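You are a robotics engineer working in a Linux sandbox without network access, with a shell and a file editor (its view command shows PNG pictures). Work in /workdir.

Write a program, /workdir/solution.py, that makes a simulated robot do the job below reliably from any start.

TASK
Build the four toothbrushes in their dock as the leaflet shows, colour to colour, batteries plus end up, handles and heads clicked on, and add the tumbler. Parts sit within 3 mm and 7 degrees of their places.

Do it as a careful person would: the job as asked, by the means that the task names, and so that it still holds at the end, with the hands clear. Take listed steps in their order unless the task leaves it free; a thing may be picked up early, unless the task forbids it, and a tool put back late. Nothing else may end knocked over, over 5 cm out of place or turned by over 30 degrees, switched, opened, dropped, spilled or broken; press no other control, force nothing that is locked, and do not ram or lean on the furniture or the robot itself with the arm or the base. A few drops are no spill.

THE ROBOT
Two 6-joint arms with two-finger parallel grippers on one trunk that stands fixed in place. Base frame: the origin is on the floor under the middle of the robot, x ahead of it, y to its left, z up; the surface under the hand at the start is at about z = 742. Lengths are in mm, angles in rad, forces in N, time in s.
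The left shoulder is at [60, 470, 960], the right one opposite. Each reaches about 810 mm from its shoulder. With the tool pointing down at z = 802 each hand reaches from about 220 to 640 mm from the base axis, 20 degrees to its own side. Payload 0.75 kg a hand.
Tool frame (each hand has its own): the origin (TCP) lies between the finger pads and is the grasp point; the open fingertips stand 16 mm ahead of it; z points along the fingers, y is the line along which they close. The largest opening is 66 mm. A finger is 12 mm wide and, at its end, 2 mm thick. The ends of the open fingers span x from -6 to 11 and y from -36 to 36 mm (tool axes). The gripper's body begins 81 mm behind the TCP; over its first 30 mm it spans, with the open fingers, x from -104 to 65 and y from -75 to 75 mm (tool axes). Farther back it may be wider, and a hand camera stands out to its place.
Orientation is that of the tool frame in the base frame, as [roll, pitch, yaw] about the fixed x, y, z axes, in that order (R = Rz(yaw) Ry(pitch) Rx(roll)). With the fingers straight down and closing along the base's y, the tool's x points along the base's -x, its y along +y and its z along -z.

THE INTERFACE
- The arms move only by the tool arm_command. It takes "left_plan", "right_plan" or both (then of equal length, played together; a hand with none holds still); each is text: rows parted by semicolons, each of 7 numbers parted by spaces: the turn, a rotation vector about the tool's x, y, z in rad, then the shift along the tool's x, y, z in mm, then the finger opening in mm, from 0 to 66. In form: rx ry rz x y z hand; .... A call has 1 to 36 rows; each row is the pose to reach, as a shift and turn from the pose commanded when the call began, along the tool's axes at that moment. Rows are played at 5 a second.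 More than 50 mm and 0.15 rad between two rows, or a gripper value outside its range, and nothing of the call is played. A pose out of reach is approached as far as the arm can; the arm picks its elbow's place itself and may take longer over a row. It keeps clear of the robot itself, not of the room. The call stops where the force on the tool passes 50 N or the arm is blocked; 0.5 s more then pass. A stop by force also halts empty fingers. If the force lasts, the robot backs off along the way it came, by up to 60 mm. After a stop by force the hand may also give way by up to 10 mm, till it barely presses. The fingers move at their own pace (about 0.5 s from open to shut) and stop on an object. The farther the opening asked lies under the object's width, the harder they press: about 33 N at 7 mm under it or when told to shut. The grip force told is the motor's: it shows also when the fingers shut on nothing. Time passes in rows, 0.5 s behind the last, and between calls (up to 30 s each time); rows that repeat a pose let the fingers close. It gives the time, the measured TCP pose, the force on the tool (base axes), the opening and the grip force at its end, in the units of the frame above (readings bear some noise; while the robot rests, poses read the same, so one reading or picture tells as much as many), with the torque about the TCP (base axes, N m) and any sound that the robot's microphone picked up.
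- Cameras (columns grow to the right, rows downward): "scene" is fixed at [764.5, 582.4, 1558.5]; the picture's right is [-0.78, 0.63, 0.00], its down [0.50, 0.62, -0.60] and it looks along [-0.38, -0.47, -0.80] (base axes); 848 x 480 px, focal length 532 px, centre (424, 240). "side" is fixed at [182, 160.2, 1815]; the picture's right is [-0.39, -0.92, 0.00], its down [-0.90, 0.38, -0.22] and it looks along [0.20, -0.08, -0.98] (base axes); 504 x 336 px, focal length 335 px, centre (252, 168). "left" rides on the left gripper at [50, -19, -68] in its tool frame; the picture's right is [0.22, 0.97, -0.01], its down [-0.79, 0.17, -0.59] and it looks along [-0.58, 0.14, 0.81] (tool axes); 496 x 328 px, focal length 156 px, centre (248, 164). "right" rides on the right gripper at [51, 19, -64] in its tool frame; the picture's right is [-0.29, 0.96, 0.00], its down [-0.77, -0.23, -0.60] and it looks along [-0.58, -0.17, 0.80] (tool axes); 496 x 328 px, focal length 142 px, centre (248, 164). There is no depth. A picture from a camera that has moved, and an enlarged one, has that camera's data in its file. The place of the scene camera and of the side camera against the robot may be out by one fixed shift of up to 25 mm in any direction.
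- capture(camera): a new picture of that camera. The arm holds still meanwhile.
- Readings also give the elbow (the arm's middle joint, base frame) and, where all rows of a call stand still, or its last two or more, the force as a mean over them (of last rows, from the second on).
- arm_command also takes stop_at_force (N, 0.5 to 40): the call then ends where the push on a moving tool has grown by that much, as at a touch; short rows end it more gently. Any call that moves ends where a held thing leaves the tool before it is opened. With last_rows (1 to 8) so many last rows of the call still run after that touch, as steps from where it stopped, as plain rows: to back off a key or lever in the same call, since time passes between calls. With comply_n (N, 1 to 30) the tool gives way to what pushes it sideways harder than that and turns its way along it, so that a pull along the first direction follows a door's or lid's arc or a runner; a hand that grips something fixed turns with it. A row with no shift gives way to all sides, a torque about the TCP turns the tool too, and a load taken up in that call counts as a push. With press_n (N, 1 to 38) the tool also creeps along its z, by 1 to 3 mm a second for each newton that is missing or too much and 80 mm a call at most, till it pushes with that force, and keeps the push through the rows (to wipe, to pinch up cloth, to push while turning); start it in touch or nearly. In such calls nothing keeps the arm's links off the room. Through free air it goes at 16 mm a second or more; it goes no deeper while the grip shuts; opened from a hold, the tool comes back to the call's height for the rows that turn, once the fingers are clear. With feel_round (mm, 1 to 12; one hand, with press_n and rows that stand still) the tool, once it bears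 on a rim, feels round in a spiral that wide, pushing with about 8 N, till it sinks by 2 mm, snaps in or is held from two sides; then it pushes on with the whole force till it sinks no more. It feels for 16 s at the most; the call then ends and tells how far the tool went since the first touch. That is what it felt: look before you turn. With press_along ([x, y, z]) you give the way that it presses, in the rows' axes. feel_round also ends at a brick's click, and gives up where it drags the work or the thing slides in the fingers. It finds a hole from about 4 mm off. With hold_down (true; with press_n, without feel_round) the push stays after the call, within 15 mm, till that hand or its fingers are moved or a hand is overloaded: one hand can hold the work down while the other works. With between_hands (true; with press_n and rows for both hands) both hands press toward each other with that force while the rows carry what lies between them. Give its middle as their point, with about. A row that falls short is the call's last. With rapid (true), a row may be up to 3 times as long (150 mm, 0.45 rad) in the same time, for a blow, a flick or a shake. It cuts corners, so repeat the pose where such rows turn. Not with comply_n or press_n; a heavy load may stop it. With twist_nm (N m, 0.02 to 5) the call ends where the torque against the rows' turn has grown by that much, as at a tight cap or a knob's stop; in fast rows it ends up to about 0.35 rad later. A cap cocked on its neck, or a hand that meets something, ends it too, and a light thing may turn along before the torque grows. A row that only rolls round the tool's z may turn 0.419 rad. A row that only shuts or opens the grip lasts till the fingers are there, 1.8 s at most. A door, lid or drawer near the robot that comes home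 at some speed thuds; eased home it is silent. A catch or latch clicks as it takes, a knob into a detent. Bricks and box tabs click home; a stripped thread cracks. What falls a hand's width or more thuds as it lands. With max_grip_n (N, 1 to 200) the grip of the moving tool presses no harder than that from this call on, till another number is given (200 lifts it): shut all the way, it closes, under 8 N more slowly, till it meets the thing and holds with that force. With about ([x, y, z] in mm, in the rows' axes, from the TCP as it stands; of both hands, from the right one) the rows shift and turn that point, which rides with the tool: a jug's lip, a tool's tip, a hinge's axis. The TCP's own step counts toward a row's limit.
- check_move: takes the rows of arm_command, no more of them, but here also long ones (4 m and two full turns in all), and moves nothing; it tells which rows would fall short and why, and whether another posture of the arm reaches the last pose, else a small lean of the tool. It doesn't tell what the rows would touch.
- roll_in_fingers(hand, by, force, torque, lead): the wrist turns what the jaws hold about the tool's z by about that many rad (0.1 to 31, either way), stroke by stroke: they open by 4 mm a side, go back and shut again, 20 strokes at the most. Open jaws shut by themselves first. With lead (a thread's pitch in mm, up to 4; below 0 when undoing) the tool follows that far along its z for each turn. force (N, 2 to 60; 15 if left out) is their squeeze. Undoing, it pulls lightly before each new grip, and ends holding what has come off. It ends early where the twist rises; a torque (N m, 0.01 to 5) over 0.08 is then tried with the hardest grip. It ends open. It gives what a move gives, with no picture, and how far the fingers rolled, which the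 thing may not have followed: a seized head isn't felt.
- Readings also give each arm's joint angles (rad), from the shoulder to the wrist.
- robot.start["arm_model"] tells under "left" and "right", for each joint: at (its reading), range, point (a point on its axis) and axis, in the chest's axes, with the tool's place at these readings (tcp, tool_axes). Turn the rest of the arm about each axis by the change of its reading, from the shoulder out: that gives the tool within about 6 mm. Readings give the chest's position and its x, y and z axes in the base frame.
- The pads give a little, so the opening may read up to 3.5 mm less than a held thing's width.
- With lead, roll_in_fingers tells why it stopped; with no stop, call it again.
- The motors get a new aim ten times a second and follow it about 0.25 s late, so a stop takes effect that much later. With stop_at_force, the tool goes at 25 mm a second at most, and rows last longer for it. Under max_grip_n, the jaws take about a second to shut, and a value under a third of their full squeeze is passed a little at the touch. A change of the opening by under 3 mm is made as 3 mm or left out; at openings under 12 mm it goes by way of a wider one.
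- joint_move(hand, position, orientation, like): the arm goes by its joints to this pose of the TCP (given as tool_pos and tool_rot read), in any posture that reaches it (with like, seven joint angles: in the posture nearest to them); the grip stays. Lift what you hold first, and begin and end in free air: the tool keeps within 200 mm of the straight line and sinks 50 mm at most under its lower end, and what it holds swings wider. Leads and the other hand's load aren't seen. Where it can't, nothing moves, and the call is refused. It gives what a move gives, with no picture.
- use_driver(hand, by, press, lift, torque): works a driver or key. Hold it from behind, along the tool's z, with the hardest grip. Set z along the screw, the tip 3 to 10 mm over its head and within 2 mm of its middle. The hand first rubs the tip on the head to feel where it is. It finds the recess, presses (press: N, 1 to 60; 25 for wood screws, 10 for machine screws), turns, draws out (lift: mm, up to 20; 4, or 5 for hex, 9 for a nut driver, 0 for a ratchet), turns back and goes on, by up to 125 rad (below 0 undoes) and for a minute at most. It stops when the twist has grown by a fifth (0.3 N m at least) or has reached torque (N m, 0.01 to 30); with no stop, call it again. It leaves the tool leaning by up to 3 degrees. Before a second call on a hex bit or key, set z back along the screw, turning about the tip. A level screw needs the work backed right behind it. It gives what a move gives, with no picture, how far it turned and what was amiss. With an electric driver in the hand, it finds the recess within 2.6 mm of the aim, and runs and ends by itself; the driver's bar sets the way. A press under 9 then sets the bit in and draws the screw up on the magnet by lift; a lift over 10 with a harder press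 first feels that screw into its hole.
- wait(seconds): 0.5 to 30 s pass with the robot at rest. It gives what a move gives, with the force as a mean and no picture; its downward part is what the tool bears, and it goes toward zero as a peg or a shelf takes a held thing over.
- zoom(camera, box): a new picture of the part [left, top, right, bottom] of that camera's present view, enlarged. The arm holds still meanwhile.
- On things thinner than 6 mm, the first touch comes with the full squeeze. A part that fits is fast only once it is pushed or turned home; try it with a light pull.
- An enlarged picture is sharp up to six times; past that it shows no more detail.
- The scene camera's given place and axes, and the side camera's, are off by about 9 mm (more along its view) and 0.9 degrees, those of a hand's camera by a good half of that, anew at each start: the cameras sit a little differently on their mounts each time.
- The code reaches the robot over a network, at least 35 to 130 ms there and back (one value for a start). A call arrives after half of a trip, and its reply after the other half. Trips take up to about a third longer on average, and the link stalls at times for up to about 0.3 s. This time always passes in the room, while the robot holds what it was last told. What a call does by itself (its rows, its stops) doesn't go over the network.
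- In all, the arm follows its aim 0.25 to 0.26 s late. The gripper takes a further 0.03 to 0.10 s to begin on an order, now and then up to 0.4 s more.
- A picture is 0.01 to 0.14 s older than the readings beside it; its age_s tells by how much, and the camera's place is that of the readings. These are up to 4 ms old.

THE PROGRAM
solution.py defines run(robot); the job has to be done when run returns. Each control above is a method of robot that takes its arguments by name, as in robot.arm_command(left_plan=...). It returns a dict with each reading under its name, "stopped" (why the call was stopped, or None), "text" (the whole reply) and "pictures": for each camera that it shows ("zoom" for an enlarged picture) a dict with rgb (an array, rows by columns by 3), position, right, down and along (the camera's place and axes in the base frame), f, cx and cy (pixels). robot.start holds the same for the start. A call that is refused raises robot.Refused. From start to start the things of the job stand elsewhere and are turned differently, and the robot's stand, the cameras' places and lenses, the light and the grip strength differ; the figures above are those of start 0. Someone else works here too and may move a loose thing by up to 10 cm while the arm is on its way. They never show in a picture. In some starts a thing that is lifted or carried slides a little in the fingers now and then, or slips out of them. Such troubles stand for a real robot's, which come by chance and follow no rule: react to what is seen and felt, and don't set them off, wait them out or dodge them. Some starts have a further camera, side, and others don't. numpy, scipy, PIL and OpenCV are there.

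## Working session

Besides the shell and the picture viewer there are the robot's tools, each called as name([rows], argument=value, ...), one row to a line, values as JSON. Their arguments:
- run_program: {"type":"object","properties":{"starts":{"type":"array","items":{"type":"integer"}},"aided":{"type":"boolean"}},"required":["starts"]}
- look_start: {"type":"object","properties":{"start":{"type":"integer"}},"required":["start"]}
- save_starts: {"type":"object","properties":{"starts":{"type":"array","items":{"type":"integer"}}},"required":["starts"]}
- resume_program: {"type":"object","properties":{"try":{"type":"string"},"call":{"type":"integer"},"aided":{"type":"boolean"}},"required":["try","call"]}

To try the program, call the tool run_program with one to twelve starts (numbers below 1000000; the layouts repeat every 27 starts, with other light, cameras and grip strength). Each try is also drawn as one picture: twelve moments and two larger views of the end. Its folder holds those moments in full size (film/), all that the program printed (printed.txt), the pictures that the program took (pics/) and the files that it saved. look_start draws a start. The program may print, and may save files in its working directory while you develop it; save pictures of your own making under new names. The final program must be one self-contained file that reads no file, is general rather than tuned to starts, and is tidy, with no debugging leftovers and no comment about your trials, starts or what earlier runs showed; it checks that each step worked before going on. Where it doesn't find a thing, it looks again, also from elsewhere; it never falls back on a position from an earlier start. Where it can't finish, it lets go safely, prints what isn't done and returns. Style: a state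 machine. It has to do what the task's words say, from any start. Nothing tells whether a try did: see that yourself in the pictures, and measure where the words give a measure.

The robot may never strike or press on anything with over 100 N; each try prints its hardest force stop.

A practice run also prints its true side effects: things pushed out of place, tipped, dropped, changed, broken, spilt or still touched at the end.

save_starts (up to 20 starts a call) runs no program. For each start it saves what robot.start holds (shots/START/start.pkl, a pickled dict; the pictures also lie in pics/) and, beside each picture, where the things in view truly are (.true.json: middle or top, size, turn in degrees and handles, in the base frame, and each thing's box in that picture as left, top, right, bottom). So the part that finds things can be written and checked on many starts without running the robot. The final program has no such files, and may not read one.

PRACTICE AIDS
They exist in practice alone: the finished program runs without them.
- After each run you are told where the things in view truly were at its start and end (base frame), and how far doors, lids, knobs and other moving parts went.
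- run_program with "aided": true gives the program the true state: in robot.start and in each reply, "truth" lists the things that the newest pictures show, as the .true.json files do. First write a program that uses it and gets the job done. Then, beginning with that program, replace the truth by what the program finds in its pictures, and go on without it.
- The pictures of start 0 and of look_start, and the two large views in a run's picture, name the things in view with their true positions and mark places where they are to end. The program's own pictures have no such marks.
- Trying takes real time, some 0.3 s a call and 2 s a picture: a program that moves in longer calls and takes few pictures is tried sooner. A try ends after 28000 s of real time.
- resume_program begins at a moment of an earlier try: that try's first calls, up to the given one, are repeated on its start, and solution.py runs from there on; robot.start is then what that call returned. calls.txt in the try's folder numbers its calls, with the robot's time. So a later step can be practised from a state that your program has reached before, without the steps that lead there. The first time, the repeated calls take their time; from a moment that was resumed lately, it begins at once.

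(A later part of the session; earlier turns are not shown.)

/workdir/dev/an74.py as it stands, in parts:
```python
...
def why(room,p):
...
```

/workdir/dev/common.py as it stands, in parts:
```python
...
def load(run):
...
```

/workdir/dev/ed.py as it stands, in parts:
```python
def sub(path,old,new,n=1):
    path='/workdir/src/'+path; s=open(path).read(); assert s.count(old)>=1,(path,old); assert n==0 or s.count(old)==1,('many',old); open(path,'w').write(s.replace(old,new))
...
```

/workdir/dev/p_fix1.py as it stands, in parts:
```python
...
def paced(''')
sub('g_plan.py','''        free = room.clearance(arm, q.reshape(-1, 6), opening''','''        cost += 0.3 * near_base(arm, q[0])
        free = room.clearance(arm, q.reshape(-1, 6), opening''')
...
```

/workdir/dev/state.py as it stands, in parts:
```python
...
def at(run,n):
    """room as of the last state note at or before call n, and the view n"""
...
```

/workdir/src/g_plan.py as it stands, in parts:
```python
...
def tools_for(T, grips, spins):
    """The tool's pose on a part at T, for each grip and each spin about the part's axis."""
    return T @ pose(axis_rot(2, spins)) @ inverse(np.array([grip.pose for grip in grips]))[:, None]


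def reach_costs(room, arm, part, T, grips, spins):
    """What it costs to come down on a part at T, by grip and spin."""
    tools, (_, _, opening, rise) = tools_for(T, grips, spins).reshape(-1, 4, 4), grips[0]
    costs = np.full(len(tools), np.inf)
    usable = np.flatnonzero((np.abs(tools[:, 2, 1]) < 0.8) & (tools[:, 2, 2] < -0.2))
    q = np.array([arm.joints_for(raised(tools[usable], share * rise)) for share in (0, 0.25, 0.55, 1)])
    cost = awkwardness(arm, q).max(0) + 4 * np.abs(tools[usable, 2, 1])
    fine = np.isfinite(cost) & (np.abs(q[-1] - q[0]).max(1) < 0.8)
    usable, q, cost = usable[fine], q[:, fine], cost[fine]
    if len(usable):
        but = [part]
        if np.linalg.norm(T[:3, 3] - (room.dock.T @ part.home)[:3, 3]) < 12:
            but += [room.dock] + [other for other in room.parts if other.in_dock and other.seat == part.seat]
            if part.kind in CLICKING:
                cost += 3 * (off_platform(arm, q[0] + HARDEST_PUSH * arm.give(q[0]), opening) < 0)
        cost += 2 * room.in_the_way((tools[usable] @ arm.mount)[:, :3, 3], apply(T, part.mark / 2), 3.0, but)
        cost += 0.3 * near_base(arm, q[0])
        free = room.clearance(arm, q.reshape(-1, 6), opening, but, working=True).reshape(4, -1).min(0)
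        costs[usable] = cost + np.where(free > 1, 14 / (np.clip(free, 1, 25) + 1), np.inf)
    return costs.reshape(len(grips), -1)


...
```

```bash
cd /workdir && cat src/i_job.py; cat dev/an77.py
```

```text
from h_skill import *  # DEV


# ----------------------------------------------------------------------------
# The job, as a state machine: each state does one step and returns the next
# ----------------------------------------------------------------------------

MOST_SETBACKS = 9  # with one part, or while getting ready


class Job:
    def __init__(self, robot):
        self.robot = robot
        self.room = Room([Arm(robot, side) for side in ("left", "right")])
        self.part = None  # the part being worked on
        self.leg = None  # the carry under way
        self.clearing = None  # the spot that this part has to make room around
        self.failed = None  # the state that had the last setback
        self.early_setbacks = 0
        self.tries_in_hand = 0
        self.reviews = 0

    def run(self):
        state = self.find_dock
        while state:
            trace("STATE", state.__name__, self.part)  # DEV
            try:
                state = state()
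            except Setback as setback:
                print(f"Setback: {setback}")
                trace("SETBACK", setback)  # DEV
                self.failed, state = state, self.recover

    def find_dock(self):
        room = self.room
        for camera in ("left", "right", "scene", "side"):
            picture = self.robot.start["pictures"].get(camera)
            if picture and not room.dock:
                room.dock = spot_dock(View(picture, balance=white_balance(picture)), room.table)
        for y in (-60, 60, -250, 250):
            target = np.array([400, y, room.table])
            if not room.dock and room.view_from(room.nearest_arm(target), target, (300, 380), (55, 85)):
                room.dock = spot_dock(room.nearest_arm(target).look(), room.table)
        if not room.dock:
            raise Setback("the dock is not to be seen")
        return self.calibrate

    def calibrate(self):
        calibration = Calibration(self.room)
        measured = all(calibration.measure(arm) for arm in self.room.arms)
        if calibration.right_way_round < 0:
            self.room.dock = self.room.dock.reversed()
            raise Setback("the dock stands the other way round")
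        if not measured:
            self.room.dock = None
            raise Setback("the dock could not be measured")
        self.room.parts = self.room.dock.parts()
        return self.look_around

    def look_around(self):
        find_leaflet(self.room)
        survey(self.room, self.room.arms[0].kin.shoulder + (240, 30, 0))
        note_state(self)  # DEV
        return self.choose

    def choose(self):
        """The next part: step by step as in the leaflet, each on top of finished ones."""
        parts = self.room.parts
        ready = [part for k, part in enumerate(parts) if not part.done and part.setbacks < MOST_SETBACKS
                 and all(other.done for other in parts[:k] if other.seat == part.seat)]
        if not ready:
            return self.review
        step = [part for part in ready if part.kind == ready[0].kind]
        self.part = min(step, key=lambda part: part.setbacks // 2)
        self.leg = self.clearing = None
        return self.verify if self.part.in_dock else self.search if self.part.T is None else self.locate

    def search(self):
        room, part = self.room, self.part
        survey(room, room.dock.T[:3, 3] if part.last_seen is None else part.last_seen, part)
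        if part.T is None:
            part.setbacks += MOST_SETBACKS // 2
            raise Setback(f"the {part} is not to be found")
        return self.locate

    def locate(self):
        """Look at the part and its neighbours from close by."""
        room, part = self.room, self.part
        part.last_seen = part.middle()
        arm = room.nearest_arm(part.last_seen)
        sightings = []
        for _ in room.views_around(arm, part.last_seen, (140, 220), (36, 58), [part]):
            sure, T = look_closely(room, arm, part, part.T)
            if sure is not None:
                sightings.append((sure, T))
                if sure > 0.82 or len(sightings) > 1 and not 0.25 < sure < SURE:
                    break
        sure, part.T = max(sightings, key=lambda sighting: sighting[0], default=(0.0, None))
        if sure < SURE:
            part.T = None
            raise Setback(f"the {part} is not seen where it was")
        check_neighbours(room, arm, part)
        return self.take

    def take(self):
        room, part = self.room, self.part
        self.leg = leg = plan_leg(room, part, self.clearing)
        if not leg:
            return self.make_room
        grasp(room, part, leg)
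        self.tries_in_hand = 0
        lift(room, leg)
        fit_in_hand(room, leg.arm, seen_before=False)
        return self.seat if leg.stop is None else self.stop_over

    def make_room(self):
        """No hand gets at the part. Once its fellows are gone, move what is still in the way."""
        part = self.part
        part.setbacks += 1
        blocker = blocker_of(self.room, part) if part.setbacks > 2 and self.clearing is None else None
        if not blocker:
            raise Setback(f"no hand can bring the {part} to its place")
        self.part, self.clearing = blocker, part.middle()
        return self.locate

    def stop_over(self):
        set_down(self.room, self.leg)
        self.part.setbacks += 0.5
        planned = self.clearing is None and not self.tries_in_hand
        return self.locate if planned and self.part.setbacks < MOST_SETBACKS else self.choose

    def set_aside(self):
        """Put a part that could not be placed back on the table, and doubt what it goes on."""
        self.leg = plan_set_aside(self.room, self.leg)
        for host in self.room.parts:
            if host.seat == self.part.seat and host.kind == HOSTS.get(self.part.kind):
                host.done = False
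        return self.stop_over

    def seat(self):
        if self.tries_in_hand:
            find_dock_again(self.room, self.leg.arm)
        push_home(self.room, self.leg.arm, put_in(self.room, self.leg))
        let_go(self.leg)
        return self.verify

    def adjust(self):
        """Take a part that is in its place but not home, turn it right and push it on."""
        room, part = self.room, self.part
        self.leg = leg = plan_leg(room, part)
        if not leg:
            return self.make_room
        home = room.dock.T @ part.home
        goal = pose((home if part.kind == "head" else part.T)[:3, :3], [*part.T[:2, 3], home[2, 3]])
        grasp(room, part, leg)
        self.tries_in_hand = 0
        leg.arm.glide(shifted(goal @ inverse(leg.arm.grip), -1.5 * UP), 3, free=False)
        push_home(room, leg.arm, goal)
        let_go(leg)
        return self.verify

    def verify(self):
        """See from up to three sides whether the part sits as it should."""
        room, part = self.room, self.part
        part.last_seen = part.middle()
        arm = self.leg.arm if self.leg else room.nearest_arm(part.last_seen)
        there = False
        for _ in room.views_around(arm, part.last_seen, (150, 240), (30, 52), [part, room.dock]):
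            offset = offset_from_home(room, arm, part)
            there |= offset is not None
            if offset is not None and part.sits(offset):
                part.done = True
                return self.choose
        if not there:
            part.T, part.in_dock, part.clicked = None, False, False
            raise Setback(f"the {part} is not in its place")
        part.setbacks += 1
        return self.adjust if part.setbacks < MOST_SETBACKS else self.choose

    def review(self):
        """At the end, look once more at whatever is on top, and try again what was given up."""
        self.reviews += 1
        if self.reviews > 1:
            return self.finish
        for part in self.room.parts:
            part.done &= part.kind not in ("head", "tumbler")
            part.setbacks = min(part.setbacks, MOST_SETBACKS - 4)
        return self.choose

    def recover(self):
        """Get the hand clear, see what it still holds, and go on from there."""
        room, part, leg = self.room, self.part, self.leg
        if not part:
            self.early_setbacks += 1
            return (self.finish if self.early_setbacks >= MOST_SETBACKS
                    else self.failed if room.dock else self.find_dock)
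        part.setbacks += 1
        arm = room.working
        if arm.held:
            part.clicked |= arm.clicks > 0
            if arm.gap < EMPTY or part.clicked or over_home(room, arm):
                part.in_dock, part.last_seen, arm.held = over_home(room, arm), arm.tool[:3, 3], None
                part.T = room.dock.T @ part.home if part.in_dock else None
        with suppress(Setback):
            if leg and not arm.held:
                arm.set_fingers(leg.grip.opening)
            room.back_off(arm)
        if not arm.held:
            return self.choose
        self.tries_in_hand += 1
        if self.tries_in_hand > MOST_SETBACKS:
            return self.finish
        return (self.seat if leg.stop is None and self.tries_in_hand < 2
                else self.set_aside if self.tries_in_hand < 5 else self.put_down_here)

    def put_down_here(self):
        """As a last resort, lower the held part where it is until something bears it."""
        arm, part = self.leg.arm, self.part
        with suppress(Setback):
            while arm.tool[2, 3] > self.room.table + 20:
                goal = shifted(arm.tool, -8 * UP)
                arm.glide(goal, 4, free=False)
                if arm.tool[2, 3] > goal[2, 3] + 4:
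                    break
        let_go(self.leg)
        part.T = None
        return self.choose

    def finish(self):
        """Leave the hands empty and clear, and tell what is not done."""
        for arm in self.room.arms:
            if arm.held:
                with suppress(Setback):
                    self.put_down_here()
            for _ in range(3):
                with suppress(Setback):
                    self.room.back_off(arm)
                    self.room.park(arm)
        undone = [str(part) for part in self.room.parts if not part.done]
        if undone or not self.room.parts:
            print("Not done: " + (", ".join(undone) or "everything"))
        else:
            print("All four toothbrushes and the tumbler are in the dock.")


def run(robot):
    Job(robot).run()
from an74 import *
import time
g_plan.trace=print
cases=pickle.load(open('../v/keep_handle.pkl','rb'))+pickle.load(open('../v/keep_barrel.pkl','rb'))+[('021_start18',493,None)]
for run,n,T in cases:
    room,_=at(run,n+1); p=room.part
    if T is not None: p.T=T
    t=time.time(); leg=plan_leg(room,p); print(run,n,p,p.middle().round(),bool(leg),'' if leg else blocker_of(room,p),round(time.time()-t,1))
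import re
t=open('../runs/021_start16/trace.txt').read(); n=int(re.search(r'\[(\d+)\] STATE take purple barrel',t)[1])
room,_=at('021_start16',n+1); p=room.part; p.T=pose(p=(603,-36,room.table)); print(plan_leg(room,p)); b=blocker_of(room,p); leg=plan_leg(room,b,p.middle()); print(b,leg.stop[:3,3]); b.T=leg.stop; print(bool(plan_leg(room,p)))
```

```bash
cd /workdir/dev && cat > p_fix2.py <<'EOF'
from ed import *
sub('g_plan.py', """    tools, (_, _, opening, rise) = tools_for(T, grips, spins).reshape(-1, 4, 4), grips[0]
""", """    tools, opening, rise = tools_for(T, grips, spins).reshape(-1, 4, 4), grips[0].opening, grips[0].rise
""")
EOF
cat ed.py; python p_fix2.py; grep -n "grips\[0\]" ../src/*.py; timeout 550 python an77.py
```

```text
def sub(path,old,new,n=1):
    path='/workdir/src/'+path; s=open(path).read(); assert s.count(old)>=1,(path,old); assert n==0 or s.count(old)==1,('many',old); open(path,'w').write(s.replace(old,new))
def cut(path,a,b,new):
    path='/workdir/src/'+path; s=open(path).read(); i=s.index(a); j=s.index(b,i) if b else len(s); open(path,'w').write(s[:i]+new+s[j:])
../src/g_plan.py:59:    tools, opening, rise = tools_for(T, grips, spins).reshape(-1, 4, 4), grips[0].opening, grips[0].rise
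plan orange handle end lying side 1 grip (5, 105) lateral -0.49952411079092857 cost 14.27994902501704 5.83876074349816 direct inf
018_start34 506 orange handle [ 693. -180.  751.] True  18.9
plan orange handle end lying side 0 grip (5, 105) lateral -0.49952411079092857 cost 18.575316032162135 7.94340317088289 direct inf
018_start38 455 orange handle [697. 335. 752.] True  17.9
plan orange handle end lying side 1 grip (5, 105) lateral 0.4995241107909282 cost 14.65034239121008 6.146793560457992 direct inf
018_start62 476 orange handle [ 696. -366.  759.] True  17.2
021_start14 595 orange handle [ 646. -104.  746.] False None 0.0
plan orange handle end lying side 0 grip (5, 105) lateral 0.4995241107909282 cost 14.693882088880105 6.870940138695165 direct inf
021_start25 510 orange handle [680. 151. 743.] True  16.3
021_start25 238 orange barrel [671. -63. 756.] False None 0.0
plan blue handle end lying side 1 grip (5, 90) lateral -0.49946045842467884 cost 14.152226656816326 5.8383541295828945 direct inf
021_start18 493 blue handle [585. -36. 746.] True  17.4
None
plan purple barrel end 0 side 1 grip (0, 36) lateral 0.0 cost 2.9080527129125042 1.3757681411613543 direct 2.9080527129125042
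plan tumbler end up side 1 grip (0, 24) lateral -0.0017154363871998558 cost 6.197901097006916 0.5495095604306272 direct 1.1100658669262253
tumbler [ 592.   -360.    738.53]
plan purple barrel end 0 side 1 grip (0, 36) lateral 0.0 cost 2.9080527129125042 1.3757681411613543 direct 2.9080527129125042
True
```

```bash
cd /workdir && cat src/e_room.py
```

```text
from d_arm import *  # DEV


# ----------------------------------------------------------------------------
# What stands where, and how a hand gets about without touching it
# ----------------------------------------------------------------------------

# The hand behind the fingers, as boxes in the tool's frame: rail, wrist, camera and motor.
HAND = [((-20, -76, -108), (20, 76, -80)), ((-40, -42, -200), (40, 42, -100)),
        ((40, -33, -100), (68, 33, -62)), ((-112, -24, -137), (-20, 24, -90))]
HAND_POINTS = np.array([(x, y, z) for low, high in HAND for x in np.linspace(low[0], high[0], 3)
                        for y in np.linspace(low[1], high[1], 3) for z in (low[2], high[2])])
PARKED = np.array([0.0, -0.3, 1.7, 0.0, 1.7, 0.0])
FAR = 3000.0
PLATFORM = (-FAR, -FAR, -FAR), (167.0, FAR, 832.0)  # what the robot's arms stand on
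SHUNNED = (-FAR, -FAR, -FAR), (178.0, FAR, 840.0)  # the space that the robot keeps around it
NEAR_BASE = (-FAR, -110.0, -FAR), (115.0, 110.0, -25.0)  # from a shoulder; the robot may shy there too
# Walls may stand close by: the hands stay within these bounds, or near where a part was seen.
FENCE, LEEWAY = ((-140.0, -595.0), (715.0, 640.0)), 200.0
CELL = 8.0
CELLS = np.stack(np.meshgrid(np.arange(160, 801, CELL), np.arange(-680, 681, CELL), indexing="ij"), -1)
CLUTTER = 33.0  # the height allowed for holders and racks on the table
TABLE_SPREAD = np.array([0.08, 0.16, 0.5])  # of the table's colour features within one view


def hand_distance(points, opening):
    """Distance of points, given in the tool's frame, from the hand."""
    sections = np.array(FINGER[::-1])
    back, front, inner, outer = (np.interp(points[..., 2], sections[:, 0], sections[:, k])
                                 for k in range(1, 5))
    folded = np.stack([points[..., 0], np.abs(points[..., 1]) - opening / 2, points[..., 2]], -1)
    distance = box_distance(folded, np.stack([back, inner, np.full_like(back, -81)], -1),
                            np.stack([front, outer, np.full_like(back, FINGER[0][0])], -1))
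    for box in HAND:
        distance = np.minimum(distance, box_distance(points, *box))
    return distance


def awkwardness(arm, q):
    """A cost for postures near the joints' limits, at full stretch or with a straight wrist."""
    stretch = q[..., 2] + arm.offsets[2] - arm.kin.crank
    slack = arm.kin.slack(q)
    cost = (3 * np.maximum(0.35 - slack, 0) + 3 * np.maximum(0.65 - q[..., 4], 0)
            + 3 * np.maximum(0.6 - stretch, 0) + 0.1 * q[..., 3] ** 2 + 0.02 * q[..., 5] ** 2)
    fine = (slack > 0.06) & (stretch > 0.22) & (q[..., 4] > 0.25) & (q[..., 4] < 2.0)
    return np.where(fine, cost, np.inf)


def raised(T, by):
    """A tool pose moved up, but not along the line on which the fingers close."""
    return shifted(T, by * unit(UP - T[..., :3, 1] * T[..., 2:3, 1]))


def off_platform(arm, q, opening):
    """How far the robot, by its own reckoning, is from shying at its platform."""
    tool, _, joints = arm.kin.frames(q)
    points = apply(tool, np.vstack([HAND_POINTS] + [finger_corners(opening, s) for s in (-1, 1)]))
    return np.minimum(box_distance(points, *SHUNNED).min(1), box_distance(joints[:, 3], *SHUNNED) - 50)


def near_base(arm, q):
    """How deep the hand reaches into the space around the base of its arm."""
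    points = apply(arm.kin.forward(q), HAND_POINTS) - arm.kin.shoulder
    return np.maximum(-box_distance(points, *NEAR_BASE).min(1), 0)


def paced(arm, corners, step=42.0, turn=0.125):
    """Joint angles row by row through the given postures, with a gentle start and end."""
    dense = np.vstack([np.linspace(a, b, 20) for a, b in zip(corners, corners[1:])])
    T = arm.kin.forward(dense)
    moves = twist_between(T[:-1], T[1:])
    rows = np.max([np.linalg.norm(moves[:, :3], axis=1) / step,
                   np.linalg.norm(moves[:, 3:], axis=1) / turn,
                   np.abs(np.diff(dense, axis=0)).max(1) / (1.6 * turn)], 0)
    along = np.r_[0, np.cumsum(rows + 1e-9)]
    marks = [0.0]
    while marks[-1] < along[-1]:
        marks.append(marks[-1] + min(1.0, 0.3 + 0.8 * marks[-1], 0.04 + 0.5 * (along[-1] - marks[-1])))
    return np.array([np.interp(marks[1:], along, joint) for joint in dense.T]).T


def commonest(samples, spread):
    """The middle of the densest cluster of samples."""
    near = (np.abs(samples[::len(samples) // 150, None] - samples) < spread).all(-1)
    return np.median(samples[near[near.sum(1).argmax()]], axis=0)


class Room:
    """The table and the things on it."""

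    def __init__(self, arms):
        self.arms = arms
        self.working = arms[0]
        self.table = 742.0
        self.dock = None
        self.parts = []
        self.leaflet = None  # its pose (x along it, z up its face) and its low and high corner
        self.finds = [(400.0, 0.0)]  # where parts were seen
        self.uneven = [(FAR, FAR)]  # where a part rested higher than the table
        self.searching = True  # while parts may stand anywhere, the hands keep high
        self.bare = np.zeros(CELLS.shape[:2], bool)
        self.clutter = np.zeros(CELLS.shape[:2], bool)
        self.to_clutter = np.full(CELLS.shape[:2], FAR)
        self.random = np.random.default_rng(0)

    def missing(self):
        held = [arm.held for arm in self.arms]
        return [part for part in self.parts if part.T is None and part not in held]

    def others(self, *but):
        """The solids of everything known, but for some things."""
        things = [self.dock] + [part for part in self.parts if part.T is not None]
        solids = [solid for thing in things if thing not in but for solid in placed(thing.model, thing.T)]
        return solids + [solid for arm in self.arms if arm.held and arm.held not in but
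                         for solid in placed(arm.held.model, arm.tool @ arm.grip)]

    def assembly(self, *but):
        """The dock with the parts in it as one model, and the solids of all else."""
        inside = [part for part in self.parts if part.in_dock and part.T is not None and part not in but]
        model = [solid for part in inside for solid in placed(part.model, inverse(self.dock.T) @ part.T)]
        return self.dock.model + model, self.others(self.dock, *inside)

    def move_dock(self, T):
        """The dock stands there now, with all that is in it."""
        T = pose(axis_rot(2, heading_of(T)), [*T[:2, 3], self.table])
        for part in self.parts:
            if part.in_dock and part.T is not None:
                part.T = T @ inverse(self.dock.T) @ part.T
        self.dock.T = T

    def behind_leaflet(self, eye, points, depth=12.0):
        """Whether the leaflet hides each of these points."""
        if not self.leaflet:
            return np.zeros(np.shape(points)[:-1], bool)
        line = apply(inverse(self.leaflet[0]), np.linspace(eye + 0 * points, points, 12))
        return box_distance(line, *self.leaflet[1:]).min(0) < -depth

    def to_things(self, spots, *but):
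        """The distance, seen from above, from spots on the table to the nearest known thing."""
        spheres, half = self.spheres(but), np.array(PLATE) * self.dock.scale / 2
        to_spheres = np.linalg.norm(spots[:, None, :2] - spheres[:, :2], axis=2) - spheres[:, 3]
        return np.minimum(to_spheres.min(1), box_distance(apply(inverse(self.dock.T), spots), -half, half))

    def overlap(self, part, T):
        """How deep a part at that pose would reach into the dock or another part."""
        own, spheres = part.spheres(T), self.spheres([part])
        half = np.array(PLATE) * (0.5, 0.5, 1) * self.dock.scale
        to_spheres = (np.linalg.norm(own[:, None, :3] - spheres[:, :3], axis=2) - spheres[:, 3]).min(1)
        to_plate = box_distance(apply(inverse(self.dock.T), own[:, :3]), -half, half)
        return (own[:, 3] - np.minimum(to_spheres + 2, to_plate)).max()

    def map_table(self, view):
        """Note where a wide view shows bare table, and where something unknown stands on it."""
        spots = np.dstack([CELLS, np.full(CELLS.shape[:2], self.table)])
        seen = (unit(view.eye - spots)[..., 2] > 0.5) & (spots[..., 0] > PLATFORM[1][0] + 26)
        seen &= ~self.behind_leaflet(view.eye, spots, 0.0)
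        plain, clear, usual = [], [], None
        for points in (spots, spots + 20 * UP):
            pixels = view.project(points)
            shown = seen & view.shows(pixels)
            shown[shown] = np.isinf(cast(view.eye, unit(points[shown] - view.eye), self.others())[0])
            if shown.sum() < 600:
                return
            features = np.dstack(colour_features(view.colours(pixels)))
            usual = commonest(features[shown], TABLE_SPREAD) if usual is None else usual
            plain.append(shown & (np.abs(features - usual) < TABLE_SPREAD).all(-1))
            clear.append(shown)
        self.bare = np.where(clear[0], plain[0], self.bare)
        self.clutter = (self.clutter | clear[0] & clear[1]) & ~plain[0] & ~plain[1]
        self.clutter[self.clutter] = self.to_things(spots[self.clutter]) > 6
        solid = ndimage.binary_opening(self.clutter, np.ones((2, 2)))
        self.to_clutter = CELL * ndimage.distance_transform_edt(~solid) if solid.any() else self.to_clutter

    def boxes(self, arm):
        boxes = [(np.eye(4), *PLATFORM)]
        if self.searching:
            boxes.append((np.eye(4), (-FAR, -FAR, -FAR), (FAR, FAR, self.table + 90)))
        for other in self.arms:
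            boxes.append((pose(p=other.kin.shoulder), (-FAR, -80, -FAR), (70, 80, 40)))
            if other is not arm:
                boxes.append((other.tool_at(PARKED), (-115, -80, -240), (70, 80, 20)))
        if self.leaflet:
            boxes.append(self.leaflet)
        elif self.searching:
            boxes.append((pose(axis_rot(1, 0.38), [520, 0, self.table]), (0, -FAR, 0), (FAR, FAR, 320)))
        if self.dock:
            half = np.array(PLATE) * (0.5, 0.5, 1) * self.dock.scale
            boxes.append((self.dock.T, -half, half))
        return boxes

    def spheres(self, but):
        spheres = [np.zeros((0, 4))]
        spheres += [part.spheres(part.T) for part in self.parts if part.T is not None and part not in but]
        if self.dock and self.dock not in but:
            sockets = np.array([(x, 0, 20) for x in SEATS[:4]]) * self.dock.scale
            spheres.append(np.c_[apply(self.dock.T, sockets), np.full(4, 22 * self.dock.scale)])
        if self.leaflet:
            T, low, high = self.leaflet
            rim = [(x, 0, z) for x in (low[0], high[0]) for z in np.linspace(0, high[2], 12)]
            rim += [(x, 0, high[2]) for x in np.linspace(low[0], high[0], 16)]
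            spheres.append(np.c_[apply(T, rim), np.full(len(rim), 4.0)])
        return np.vstack(spheres)

    def clearance(self, arm, q, opening, but=(), working=False):
        """For each posture the least distance between the arm and anything else.

        At work, its load is left out and the fingertips may come close to the table.
        """
        tool, _, joints = arm.kin.frames(q + arm.offsets)
        tool = arm.base @ tool @ arm.tip
        forearm = apply(arm.base, joints[:, 3:4] + np.array([[0.0], [0.2], [0.4]]) * (
            joints[:, 2:3] - joints[:, 3:4]))
        load = arm.held.spheres(arm.grip) if arm.held and not working else np.zeros((0, 4))
        balls = np.concatenate([forearm, apply(tool, load[:, :3])], 1)
        radii = np.r_[[40.0] * 3, load[:, 3]]
        fingers = np.vstack([finger_corners(opening, sign) for sign in (-1, 1)])
        points = np.concatenate([balls, apply(tool, np.vstack([HAND_POINTS, fingers]))], 1)
        sizes = np.r_[radii, np.zeros(len(HAND_POINTS) + len(fingers))]
        height = points[..., 2] - self.table - sizes
        aside = ndimage.map_coordinates(self.to_clutter, ((points[..., :2] - CELLS[0, 0]) / CELL).T,
                                        order=1, mode="nearest").T - CELL / 2 - sizes
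        to_clutter = np.maximum(aside, height - CLUTTER)
        if working:
            height[:, -len(fingers):] *= 5
            to_clutter[:, -len(fingers):] = np.maximum(to_clutter[:, -len(fingers):], 1.1)
        to_fence = np.maximum(-box_distance(points[..., :2], *FENCE),
                              LEEWAY - KDTree(self.finds).query(points[..., :2])[0]) - sizes
        least = np.minimum(np.min([height, to_clutter, to_fence], (0, 2)), off_platform(arm, q, opening) + 4)
        for T, low, high in self.boxes(arm):
            least = np.minimum(least, (box_distance(apply(inverse(T), points), low, high) - sizes).min(1))
        spheres = self.spheres(but)
        spheres = spheres[box_distance(spheres[:, :3], points.min((0, 1)), points.max((0, 1))) < 80]
        if len(spheres):
            to_hand = hand_distance(apply(inverse(tool), spheres[:, :3]), opening)
            to_balls = np.linalg.norm(balls[:, :, None] - spheres[:, :3], axis=-1) - radii[:, None]
            least = np.minimum(least, (np.minimum(to_hand, to_balls.min(1)) - spheres[:, 3]).min(1))
        return least

    def travel(self, arm, goal):
        """Take an arm to a posture, over whatever is in the way."""
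        best, best_margin = None, -np.inf
        for attempt in range(120):
            corners = np.array([arm.q, goal])
            if attempt:
                vias = corners + min(attempt / 25, 1.0) * self.random.uniform(
                    (-0.1, -0.8, -0.3, -0.2, -0.3, -0.2), (0.1, 0.0, 0.6, 0.2, 0.5, 0.2), (2, 6))
                vias = np.clip(vias, arm.kin.low + 0.06, arm.kin.high - 0.06)
                vias[:, 2] = np.maximum(vias[:, 2], corners[:, 2].min())
                vias[:, 4] = np.clip(vias[:, 4], 0.3, 1.95)
                corners = np.array([arm.q, *vias, goal])
            path = np.vstack([arm.q, paced(arm, corners, 20.0)])
            free = self.clearance(arm, path, arm.gap)
            way = np.r_[0, np.cumsum(np.abs(np.diff(path, axis=0)) @ (500, 500, 350, 150, 200, 80))]
            needed = np.minimum(np.minimum(free[0] + 0.06 * way, free[-1] + 0.06 * (way[-1] - way)), 28)
            margin = (free - needed).min()
            if margin > best_margin:
                best, best_margin = corners, margin
                touches = free.min() < min(free[0] - 1, free[-1] - 1, 8)
            if best_margin > -3 and not touches:
                break
        if touches:
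            raise Setback(f"the {arm.side} arm finds no free way")
        arm.in_step &= arm.moves < 8
        arm.follow(paced(arm, best))

    def back_off(self, arm):
        """Lift a hand until it is clear of everything."""
        for _ in range(4):
            if self.clearance(arm, arm.q[None], arm.gap)[0] < 15:
                arm.glide(raised(arm.tool, 25), free=False)

    def park(self, arm):
        if np.abs(arm.q - PARKED).max() > 0.1:
            self.travel(arm, PARKED)

    def engage(self, arm):
        """Only one arm works at a time."""
        for other in self.arms:
            if other is not arm:
                self.park(other)
        self.working = arm

    def in_the_way(self, eyes, target, margin, but):
        """A cost, up to 3, for things that stand within a margin of each line of sight to a point."""
        spheres = self.spheres(but)
        offset = target - spheres[:, :3]
        before = unit(target - eyes) @ offset.T
        aside = np.sqrt(np.maximum((offset ** 2).sum(1) - before ** 2, 0)) - spheres[:, 3]
        in_front = (before > 5) & (before < np.linalg.norm(target - eyes, axis=1, keepdims=True))
        return np.clip((margin - aside) / 8, 0, 3).max(1, where=in_front, initial=0)

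    def viewpoints(self, arm, target, distance, elevation, bearing=(-np.pi, np.pi), but=()):
        """Postures that show a point past the fingertips, each with a cost.

        Distance, elevation (degrees) and bearing of the line of sight are given as ranges.
        """
        distance, elevation, bearing, roll = (
            self.random.uniform(*span, 900)
            for span in (distance, np.radians(elevation), bearing, (-np.pi, np.pi)))
        R = axis_rot(2, bearing) @ axis_rot(1, np.pi / 2 + elevation) @ axis_rot(2, roll)
        eyes = target - distance[:, None] * R[:, :, 2]
        q = arm.joints_for(pose(R @ axis_rot(0, -0.5), eyes) @ inverse(arm.mount))
        cost = awkwardness(arm, q) + self.in_the_way(eyes, target, 20.0, but)
        usable = np.flatnonzero(np.isfinite(cost))[:250]
        if len(usable):
            usable = usable[self.clearance(arm, q[usable], arm.gap) > 22]
        return q[usable], cost[usable]

    def view_from(self, arm, target, *ranges, **options):
        """Go to the nearest good viewpoint; tells whether there was one."""
        self.engage(arm)
        q, cost = self.viewpoints(arm, np.asarray(target, float), *ranges, **options)
        if len(q):
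            self.travel(arm, q[np.argmin(cost + 0.4 * np.linalg.norm(q - arm.q, axis=1))])
        return len(q) > 0

    def views_around(self, arm, target, distance, elevation, but):
        """Go to up to three viewpoints on different sides of a point, one after the other."""
        bearing = (-np.pi, np.pi)
        for _ in range(3):
            if (self.view_from(arm, target, distance, elevation, bearing, but)
                    or self.view_from(arm, target, (distance[0], 360), (25, 75), but=but)):
                yield
                sight = target - apply(arm.tool, arm.mount[:3, 3])
                bearing = math.atan2(sight[1], sight[0]) + np.array([0.8, 2 * np.pi - 0.8])

    def nearest_arm(self, point):
        return min(self.arms, key=lambda arm: np.linalg.norm(arm.kin.shoulder - point))
```

```bash
cd /workdir/dev && cat an74.py; cat an75.py; cat an76.py; cat state.py
```

```text
from state import *
def why(room,p):
    spins=spins_at(p.T)
    for arm in room.arms:
        for fi,f in enumerate(GRIPS[p.kind]):
            grips=grips_of(p,f)
            for t,g,tools in zip(f.tilts,grips,tools_for(p.T,grips,spins)):
                u=np.flatnonzero((abs(tools[:,2,1])<.8)&(tools[:,2,2]<-.2))
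                if not len(u): continue
                q=np.array([arm.joints_for(raised(tools[u],s*g.rise)) for s in (0,.25,.55,1)])
                c=awkwardness(arm,q); ok=np.isfinite(c.max(0))
                if not ok.any(): continue
                q=q[:,ok]; free=room.clearance(arm,q.reshape(-1,6),g.opening,[p],True).reshape(4,-1).min(0)
                alone=room.clearance(arm,q.reshape(-1,6),g.opening,room.parts,True).reshape(4,-1).min(0)
                L=room.leaflet; room.leaflet=None; nol=room.clearance(arm,q.reshape(-1,6),g.opening,room.parts,True).reshape(4,-1).min(0); room.leaflet=L
                print(arm.side,fi,t,'lat',tools[u][ok][:,2,1],'free',free.round(),'alone',alone.round(),'noleaf',nol.round())
if __name__=='__main__':
    room,_=at('021_start18',494); p=named(room,'blue handle'); why(room,p); print(room.leaflet, room.arms[0].kin.upper,room.arms[0].kin.fore,room.arms[0].kin.hand, room.arms[0].kin.low, room.arms[0].kin.high)
"""an75.py kind n rmin rmax: planner on far-out natural poses"""
from state import *
import time,collections
kind=sys.argv[1]; N=int(sys.argv[2]); r0,r1=map(float,sys.argv[3:5]); rng=np.random.default_rng(2); res=collections.Counter(); ims=[]; ts=[]; keep=[]
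for d in sorted(glob.glob('/workdir/runs/018*')+glob.glob('/workdir/runs/021*')):
    run=d.split('/')[-1]
    takes=[int(l[1:l.index(']')]) for l in open(d+'/trace.txt') if 'STATE take' in l and kind in l]
    for _ in range(N):
        n=takes[-1]; room,_v=at(run,n+1); p=room.part
        for _ in range(5000):
            spot=np.array([rng.uniform(450,700),rng.uniform(-400,400),0]); r=min(np.hypot(*(spot-a.kin.shoulder)[:2]) for a in room.arms)
            T=shifted(p.resting(kind=='handle',rng.uniform(0,6.28),room.table),spot)
            if not r0<r<r1: continue
            S=p.spheres(T); c=ndimage.map_coordinates(room.to_clutter,((S[:,:2]-CELLS[0,0])/CELL).T,order=1,mode='nearest')
            if room.overlap(p,T)<-12 and c.min()>25 and (not room.leaflet or (box_distance(apply(inverse(room.leaflet[0]),S[:,:3]),*room.leaflet[1:])-S[:,3]).min()>15): break
        else: continue
        p.T=T; t=time.time()
        try: plan_leg(room,p); why='ok'
        except Setback:
            saved=[(o,o.T) for o in room.parts if o is not p and not o.in_dock]
            for o,_ in saved: o.T=None
            try: plan_leg(room,p); why='blocked'
            except Setback: why='noway' if np.isfinite(grip_costs(room,p,p.T,spins_at(p.T)).min()) else 'notake'
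            for o,X in saved: o.T=X
            if why!='blocked':
                print(run,n,why,spot.round(),round(r),p.T[:2,2].round(1)); keep.append((run,n,T))
                im=draw_room(room,run[4:]+' '+why); s=p.middle(); cv2.circle(im,(int((684-s[1])*3/8),int((804-s[0])*3/8)),20,(0,0,0),1); ims.append(im)
        res[why]+=1; ts.append(time.time()-t)
print(kind,dict(res),'time',np.mean(ts).round(1),np.max(ts).round(1)); pickle.dump(keep,open('../v/keep_%s.pkl'%kind,'wb'))
if ims: grid(ims[:12],3,'../v/a_%s.png'%kind)
from an74 import *
for n in (286,288):
    f=glob.glob('../runs/020_start16/pics/%03d_*.png'%n)[0]; p=json.load(open(f[:-4]+'.json')); p['file']=f; v=View(withrgb(p))
    a=affinity(v.rgb,PURPLE); px=np.argwhere(a>.4).mean(0)[::-1]; print(v.at_height(px,761))
f=glob.glob('../runs/020_start16/pics/%03d_*.png'%159)[0]; p=json.load(open(f[:-4]+'.json')); p['file']=f; v=View(withrgb(p))
a=affinity(v.rgb,PURPLE); a[:,330:]=0; px=np.argwhere(a>.4).mean(0)[::-1]; print('before',v.at_height(px,761))
import re
t=open('../runs/021_start16/trace.txt').read(); n=int(re.search(r'\[(\d+)\] STATE take purple barrel',t)[1])
room,_=at('021_start16',n+1); p=room.part; print(p.T[:3,3],room.leaflet)
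for y in (-60,-30,0,30):
    row=''
    for x in (600,615,630,645,660):
        p.T=pose(p=(x,y,room.table))
        try: plan_leg(room,p); row+=' ok'
        except Setback: row+=' --'
    print(y,row)
from common import *
import g_plan,f_find
from g_plan import *
class Fake:
    def __init__(s,S): s.start=dict(S,pictures={c:withrgb(p) for c,p in S['pictures'].items()})
def restore(run):
    log=load(run); r=Fake(log[0][2]); st=[k for n,k,_ in log if n=='note:state'][0]
    arms=[Arm(r,s) for s in ('left','right')]; room=Room(arms)
    for a,e in zip(arms,st['x'][:36].reshape(2,18)): a.set_errors(e); a.q=PARKED.copy()
    room.dock=Dock(*st['dock']); room.table=room.dock.T[2,3]; room.leaflet=st['leaflet']; room.searching=False; room.bare,room.clutter,room.to_clutter=st['maps']
    for k,c,T,seat in st['parts']: p=Part(k,c,room.dock.scale,seat); p.T=T; room.parts.append(p)
    room.finds+=[p.middle()[:2] for p in room.parts if p.T is not None]; room.to_clutter=room.to_clutter.astype(float)
    return log,room
def views(log):
    out={}
    for i,(n,k,r) in enumerate(log):
        if n=='note:view':
            p=list(log[i-1][2]['pictures'].values())[0]; out[k['n']]=(p,k)
    return out
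def mkview(p,k):
    v=View(withrgb(p),k['T'],k['balance'])
    for sign in (-1,1):
        for first in (0,1): v.hide(apply(k['tool'],finger_corners(k['gap'],sign,FINGER[first:2+2*first])),1.5+v.f/120)
    v.n=k['n']; return v
def bgr(v): return np.clip(v.rgb[:,:,::-1],0,255).astype('u1').copy()

def draw_room(room,title=''):
    im=np.full(room.bare.shape+(3,),150,'u1'); im[room.bare]=235; im[room.clutter]=(150,150,255); im[room.to_clutter==0]=(0,0,200)
    im=cv2.resize(im[::-1,::-1],None,fx=3,fy=3,interpolation=cv2.INTER_NEAREST)
    px=lambda p:(int((684-p[1])*3/8),int((804-p[0])*3/8)); C=[(0,128,255),(0,160,0),(200,0,160),(255,100,0),(160,160,0),0,0,(0,0,0)]
    cv2.polylines(im,[np.array([px(c) for c in room.dock.corners()[[0,2,6,4]]])],True,(0,0,0))
    for p in room.parts:
        if p.T is not None:
            for s in p.spheres(p.T): cv2.circle(im,px(s),int(s[3]*3/8),C[p.colour],-1)
    if room.leaflet: T,lo,hi=room.leaflet; cv2.line(im,px(apply(T,[lo[0],0,0])),px(apply(T,[hi[0],0,0])),(255,0,0),2)
    cv2.putText(im,title,(5,15),0,.5,(0,0,0)); return im

_cache={}
def at(run,n):
    """room as of the last state note at or before call n, and the view n"""
    if run not in _cache:
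        log=load(run); r=Fake(log[0][2]); _cache[run]=log,[Arm(r,s) for s in ('left','right')],views(log)
    log,arms,V=_cache[run]
    st=[k for m,k,_ in log if m=='note:state' and k['n']<n] or [k for m,k,_ in log if m=='note:state'][:1]; st=st[-1]
    room=Room(arms)
    for a,e in zip(arms,st['x'][:36].reshape(2,18)): a.set_errors(e)
    room.dock=Dock(*st['dock']); room.table=room.dock.T[2,3]; room.leaflet=st['leaflet']; room.searching=False; room.finds=st.get('finds',room.finds); room.uneven=st.get('uneven',room.uneven)
    room.bare,room.clutter,room.to_clutter=([k['maps'] for m,k,_ in log if m=='note:state' and k['maps'] and k['n']<=st['n']] or [(room.bare,room.clutter,room.to_clutter)])[-1]; room.to_clutter=room.to_clutter.astype(float)
    for (k,c,T,seat),fl in zip(st['parts'],st['flags']):
        p=Part(k,c,room.dock.scale,seat); p.T=T; p.in_dock,p.done,p.clicked=fl; room.parts.append(p)
    for a,(q,gap,held,grip) in zip(arms,st['arms']):
        a.q,a.gap,a.grip=q,gap,grip; a.held=None if held is None else room.parts[held]
    room.st=st; room.part=None if st['part'] is None else room.parts[st['part']]
    return room,(mkview(*V[n]) if n in V else None)
def named(room,name): return [p for p in room.parts if str(p)==name][0]
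```

```bash
cd /workdir/dev && cat > an78.py <<'EOF'
from an74 import *
cases=pickle.load(open('../v/keep_handle.pkl','rb'))+pickle.load(open('../v/keep_barrel.pkl','rb'))
for run,n,T in cases:
    if (run,n) not in (('021_start14',595),('021_start25',238)): continue
    room,_=at(run,n+1); p=room.part; p.T=T
    print(run,n,p,T[:3,3].round(),T[:3,2].round(2), [np.linalg.norm((T[:3,3]-a.kin.shoulder)[:2]).round() for a in room.arms]); why(room,p)
EOF
python an78.py; cd ..; cat dev/build.py; cat src/d_arm.py
```

```text
021_start14 595 orange handle [ 676. -150.  748.] [-0.56  0.83 -0.04] [np.float64(874.0), np.float64(694.0)]
right 0 68 lat [-0.71] free [-43.] alone [-43.] noleaf [-43.]
right 0 76 lat [-0.71] free [-43.] alone [-43.] noleaf [-43.]
right 0 105 lat [-0.71] free [-43.] alone [-43.] noleaf [-43.]
right 0 -75 lat [0.71] free [-44.] alone [-44.] noleaf [-44.]
right 1 68 lat [-0.71] free [-21.] alone [-21.] noleaf [-21.]
right 1 76 lat [-0.71] free [-20.] alone [-20.] noleaf [-20.]
right 1 105 lat [-0.71] free [-20.] alone [-20.] noleaf [-20.]
right 1 -75 lat [0.71] free [-22.] alone [-22.] noleaf [-22.]
right 2 75 lat [-0.71] free [-25.] alone [-25.] noleaf [-25.]
right 2 105 lat [-0.71] free [-25.] alone [-25.] noleaf [-25.]
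right 2 -75 lat [0.71] free [-27.] alone [-27.] noleaf [-27.]
right 3 75 lat [-0.71] free [-30.] alone [-30.] noleaf [-30.]
right 3 105 lat [-0.71] free [-30.] alone [-30.] noleaf [-30.]
right 3 -75 lat [0.71] free [-32.] alone [-32.] noleaf [-32.]
right 3 -112 lat [0.71] free [-31.] alone [-31.] noleaf [-31.]
right 4 75 lat [-0.71] free [0.] alone [0.] noleaf [0.]
right 4 108 lat [-0.71] free [-1.] alone [-1.] noleaf [-1.]
right 4 -70 lat [0.71] free [-3.] alone [-3.] noleaf [-3.]
right 4 -112 lat [0.71] free [0.] alone [0.] noleaf [0.]
right 5 75 lat [-0.71] free [-7.] alone [-7.] noleaf [-7.]
right 5 105 lat [-0.71] free [-6.] alone [-6.] noleaf [-6.]
right 5 -75 lat [0.71] free [-9.] alone [-9.] noleaf [-9.]
right 5 -105 lat [0.71] free [-5.] alone [-5.] noleaf [-5.]
021_start25 238 orange barrel [671. -63. 731.] [0. 0. 1.] [np.float64(811.0), np.float64(734.0)]
"""build.py [extra files...]: dev build (keeps trace lines, adds logger). build.py final: clean build."""
import sys,glob,re
final=sys.argv[1:]==['final']
out=''
for f in sorted(glob.glob('/workdir/src/*.py')):
    for l in open(f):
        if l.rstrip().endswith('# DEV') and (final or l.startswith('from ')): continue
        out+=l
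if not final:
    out+=open('/workdir/dev/logger.py').read()+open('/workdir/dev/hooks.py').read()
    for f in sys.argv[1:]: out+=open('/workdir/dev/'+f).read()
open('/workdir/solution.py','w').write(out)
compile(out,'solution.py','exec')
from c_parts import *  # DEV


# ----------------------------------------------------------------------------
# One arm: its true geometry, its soft joints and its camera
# ----------------------------------------------------------------------------

# A joint comes to rest off its aim by its sag (rad per N m of gravity), and short of that by
# its friction (rad, and rad per N m). What this leaves out is learnt from move to move.
SAG = np.array([0.0, 2.3, 2.5, 10.0, 8.0, 8.0]) * 1e-3
FRICTION = np.array([2.8, 3.5, 4.5, 4.0, 3.8, 3.5]) * 1e-3
LOAD_FRICTION = np.array([0.0, 1.4, 1.3, 4.0, 2.0, 15.0]) * 1e-3
STIFFNESS = np.array([150.0, 270.0, 280.0, 80.0, 95.0, 38.0])  # N m per rad
HARDEST_PUSH = 36.0  # N
EMPTY = 2.5  # fingers that are shut closer than this hold nothing


class Setback(Exception):
    """A step did not go as planned."""


class Arm:
    def __init__(self, robot, side):
        self.robot, self.side = robot, side
        self.kin = Kinematics(robot.start["arm_model"][side], robot.start["chest position"])
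        self.set_errors(np.zeros(18))
        self.clicks = 0
        self.read(robot.start)
        self.aim, self.in_step = self.q.copy(), False
        self.moves = 0  # since the commanded pose was last made known; each adds a little error
        self.opening = 66.0
        self.learnt = np.zeros((2, 6))
        self.held, self.grip = None, None  # the part in the fingers and its pose in the tool
        self.lens = robot.start["pictures"][side]
        self.balance = white_balance(self.lens)
        self.mount = self.find_mount(inverse(read_pose(robot.start, side)) @ camera_pose(self.lens))

    def find_mount(self, told):
        """Where the camera really sits, from how it sees the fingertips."""
        fits = [Fit([View(self.lens, told)], fingertips_model(self.gap), pose(p=told[:3, 2] * d),
                    spread((4, 4, 8), 0.35, told[:3, :3], told[:3, 3]), search=8) for d in (-8, 0, 8)]
        return inverse(max(fits, key=lambda fit: fit.share).T) @ told

    def set_errors(self, errors):
        self.offsets, self.base, self.tip = errors[:6], twist(errors[6:12]), twist(errors[12:])

    def tool_at(self, q):
        """The true pose of the tool at these joint readings."""
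        return self.base @ self.kin.forward(q + self.offsets) @ self.tip

    def joints_for(self, T):
        return self.kin.solve(inverse(self.base) @ T @ inverse(self.tip)) - self.offsets

    @property
    def tool(self):
        return self.tool_at(self.q)

    def read(self, reply):
        """Take in a reply; the joint readings are sharpened by the reading of the tool's pose."""
        q, T = np.array(reply[self.side + "_joint angles"])[JOINTS], read_pose(reply, self.side)
        F, noise = self.kin.forward(q), np.array([0.15, 0.15, 0.15, 1e-3, 1e-3, 1e-3])
        J = self.kin.jacobian(q) / noise[:, None]
        miss = np.r_[T[:3, 3] - F[:3, 3], log_rot(T[:3, :3] @ F[:3, :3].T)] / noise
        self.q = q + np.linalg.solve(J.T @ J + np.eye(6) / 8e-4 ** 2, J.T @ miss)
        self.gap = float(reply[self.side + "_finger_gap"])
        self.force = np.array(reply[self.side + "_ft_force"])

    def call(self, control, **arguments):
        """One call to the robot; the clicks that it heard are counted."""
        try:
            reply = getattr(self.robot, control)(**arguments)
        except self.robot.Refused as refusal:
            raise Setback(f"{control} was refused: {refusal}") from refusal
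        self.clicks += len(re.findall(r"heard.*(?:snap|click)", reply["text"]))
        return reply

    def gravity(self, q):
        """The torque of the arm's own weight on each joint, in N m."""
        T, axes, points = self.kin.frames(q)
        links = ((0.8, 0.33 * points[1] + 0.67 * points[2], 2),
                 (0.85, 0.37 * points[2] + 0.63 * points[3], 3), (0.75, apply(T, [-20, 0, -110]), 6))
        return sum((np.cross(centre - points, -9.81e-3 * mass * UP) * axes).sum(1) * (np.arange(6) < n)
                   for mass, centre, n in links)

    def lag(self, q, way):
        """Reading less aim, for joints that have come there in the given directions."""
        load = self.gravity(q)
        return (SAG * load - way * (FRICTION + LOAD_FRICTION * np.abs(load))
                + self.learnt[(way > 0) * 1, range(6)])

    def neutral(self):
        """The aim at which the joints would rest where they are, pushing on nothing."""
        return self.q - SAG * self.gravity(self.q) - self.learnt.mean(0)

    def give(self, q):
        """How far the aims must lie beyond a posture for each newton of a push straight down."""
        T, axes, points = self.kin.frames(q + self.offsets)
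        lever = (T @ (*PADS, 1))[..., None, :3] - points
        return -1e-3 * np.cross(axes, lever)[..., 2] / STIFFNESS

    def play(self, aims, **options):
        """Send joint aims as rows; steps too long for one row are divided."""
        self.get_in_step()
        rows = [self.aim]
        for aim in aims:
            distance, angle = gap_between(self.kin.forward(rows[-1]), self.kin.forward(aim))
            rows += list(np.linspace(rows[-1], aim, int(max(distance / 47, angle / 0.142)) + 2)[1:])
        for first in range(1, len(rows), 36):
            chunk = np.array(rows[first:first + 36])
            steps = twist_between(self.kin.forward(self.aim), self.kin.forward(chunk))
            plan = "; ".join("%.6f %.6f %.6f %.3f %.3f %.3f %.1f" % (*s[3:], *s[:3], self.opening)
                             for s in steps)
            reply = self.call("arm_command", **{self.side + "_plan": plan}, **options)
            self.read(reply)
            self.aim, self.moves = chunk[-1], self.moves + 1
            if reply["stopped"] or "out of reach" in reply["text"]:
                self.aim, self.in_step = self.neutral(), False
                raise Setback(f"the {self.side} arm stopped: {reply['stopped'] or 'out of reach'}")

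    def get_in_step(self):
        """Rows count from the commanded pose; this makes that pose known, where the robot allows."""
        if not self.in_step:
            T = self.kin.forward(self.aim)
            with suppress(Setback):
                reply = self.call("joint_move", hand=self.side, position=T[:3, 3].tolist(),
                                  orientation=Rotation.from_matrix(T[:3, :3]).as_euler("xyz").tolist(),
                                  like=np.insert(self.aim, 2, 0).tolist())
                self.read(reply)
                self.in_step, self.moves = not reply["stopped"], 0

    def follow(self, path, free=True):
        """Bring the joints along a path. In free air, learn how far they lag."""
        start, last, aim, aims = self.q, self.q, self.aim, []
        way = np.zeros(6)
        if np.abs(path[-1] - start).max() > 0.3:
            self.learnt *= 0.7
        for q in path:
            moving = np.abs(q - last) > 7e-4
            way, last = np.where(moving, np.sign(q - last), way), np.where(moving, q, last)
            aim = np.where(way != 0, q - self.lag(q, way), aim)
            aims.append(aim)
        self.play(aims + [aim])
        distance, angle = gap_between(self.tool, self.tool_at(path[-1]))
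        if free and (distance > 15 or angle > 0.06):
            self.aim, self.in_step = self.neutral(), False
            raise Setback(f"the {self.side} arm did not get where it was sent")
        if free:
            miss = np.clip(self.q - path[-1], -0.008, 0.008)
            rows = (way > 0) * 1, range(6)
            self.learnt[rows] = np.clip(self.learnt[rows] + 0.25 * miss * (way != 0), -0.015, 0.015)

    def glide(self, T, pace=8.0, free=True):
        """Move the tool along a straight line, slowing down toward its end."""
        start = self.tool
        distance, angle = gap_between(start, T)
        count = int(max(distance / pace, angle / 0.05)) + (2 if distance > 3 else 1)
        shares = np.sin(np.pi / 2 * np.arange(1, count + 1) / count)
        path = self.joints_for(np.array([between(start, T, share) for share in shares]))
        if self.kin.slack(path).min() < 0 or np.abs(np.diff(np.vstack([self.q, path]), axis=0)).max() > 0.6:
            raise Setback(f"the {self.side} arm cannot reach there")
        self.follow(path, free)

    def set_fingers(self, opening, force=200):
        self.opening = float(np.clip(opening, 0, 66))
        self.play([self.aim] * 2, max_grip_n=force)

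    def look(self, points=None, margin=10.0):
        """A view from the hand, enlarged to the given points and so many mm around them."""
        tool = self.tool
        whole = View(self.lens, tool @ self.mount)
        size = np.array(whole.free.shape[::-1])
        share = 1.0
        if points is not None:
            pixels = whole.project(points)
            pad = (margin * whole.f / np.maximum(whole.depth(points), 20.0))[:, None]
            low, high = np.clip((pixels - pad).min(0), 0, size), np.clip((pixels + pad).max(0), 0, size)
            share = max(((high - low) / size).max(), 1 / 6)
        if share > 0.92:
            picture = self.call("capture", camera=self.side)["pictures"][self.side]
        else:
            corner = np.clip((low + high - share * size) / 2, 0, size * (1 - share))
            box = np.r_[corner, corner + share * size].round().astype(int).tolist()
            picture = self.call("zoom", camera=self.side, box=box)["pictures"]["zoom"]
        view = View(picture, whole.T, self.balance)
        for sign in (-1, 1):
            for first in (0, 1):
                view.hide(apply(tool, finger_corners(self.gap, sign, FINGER[first:2 + 2 * first])),
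                          1.5 + view.f / 120)
        return view
```

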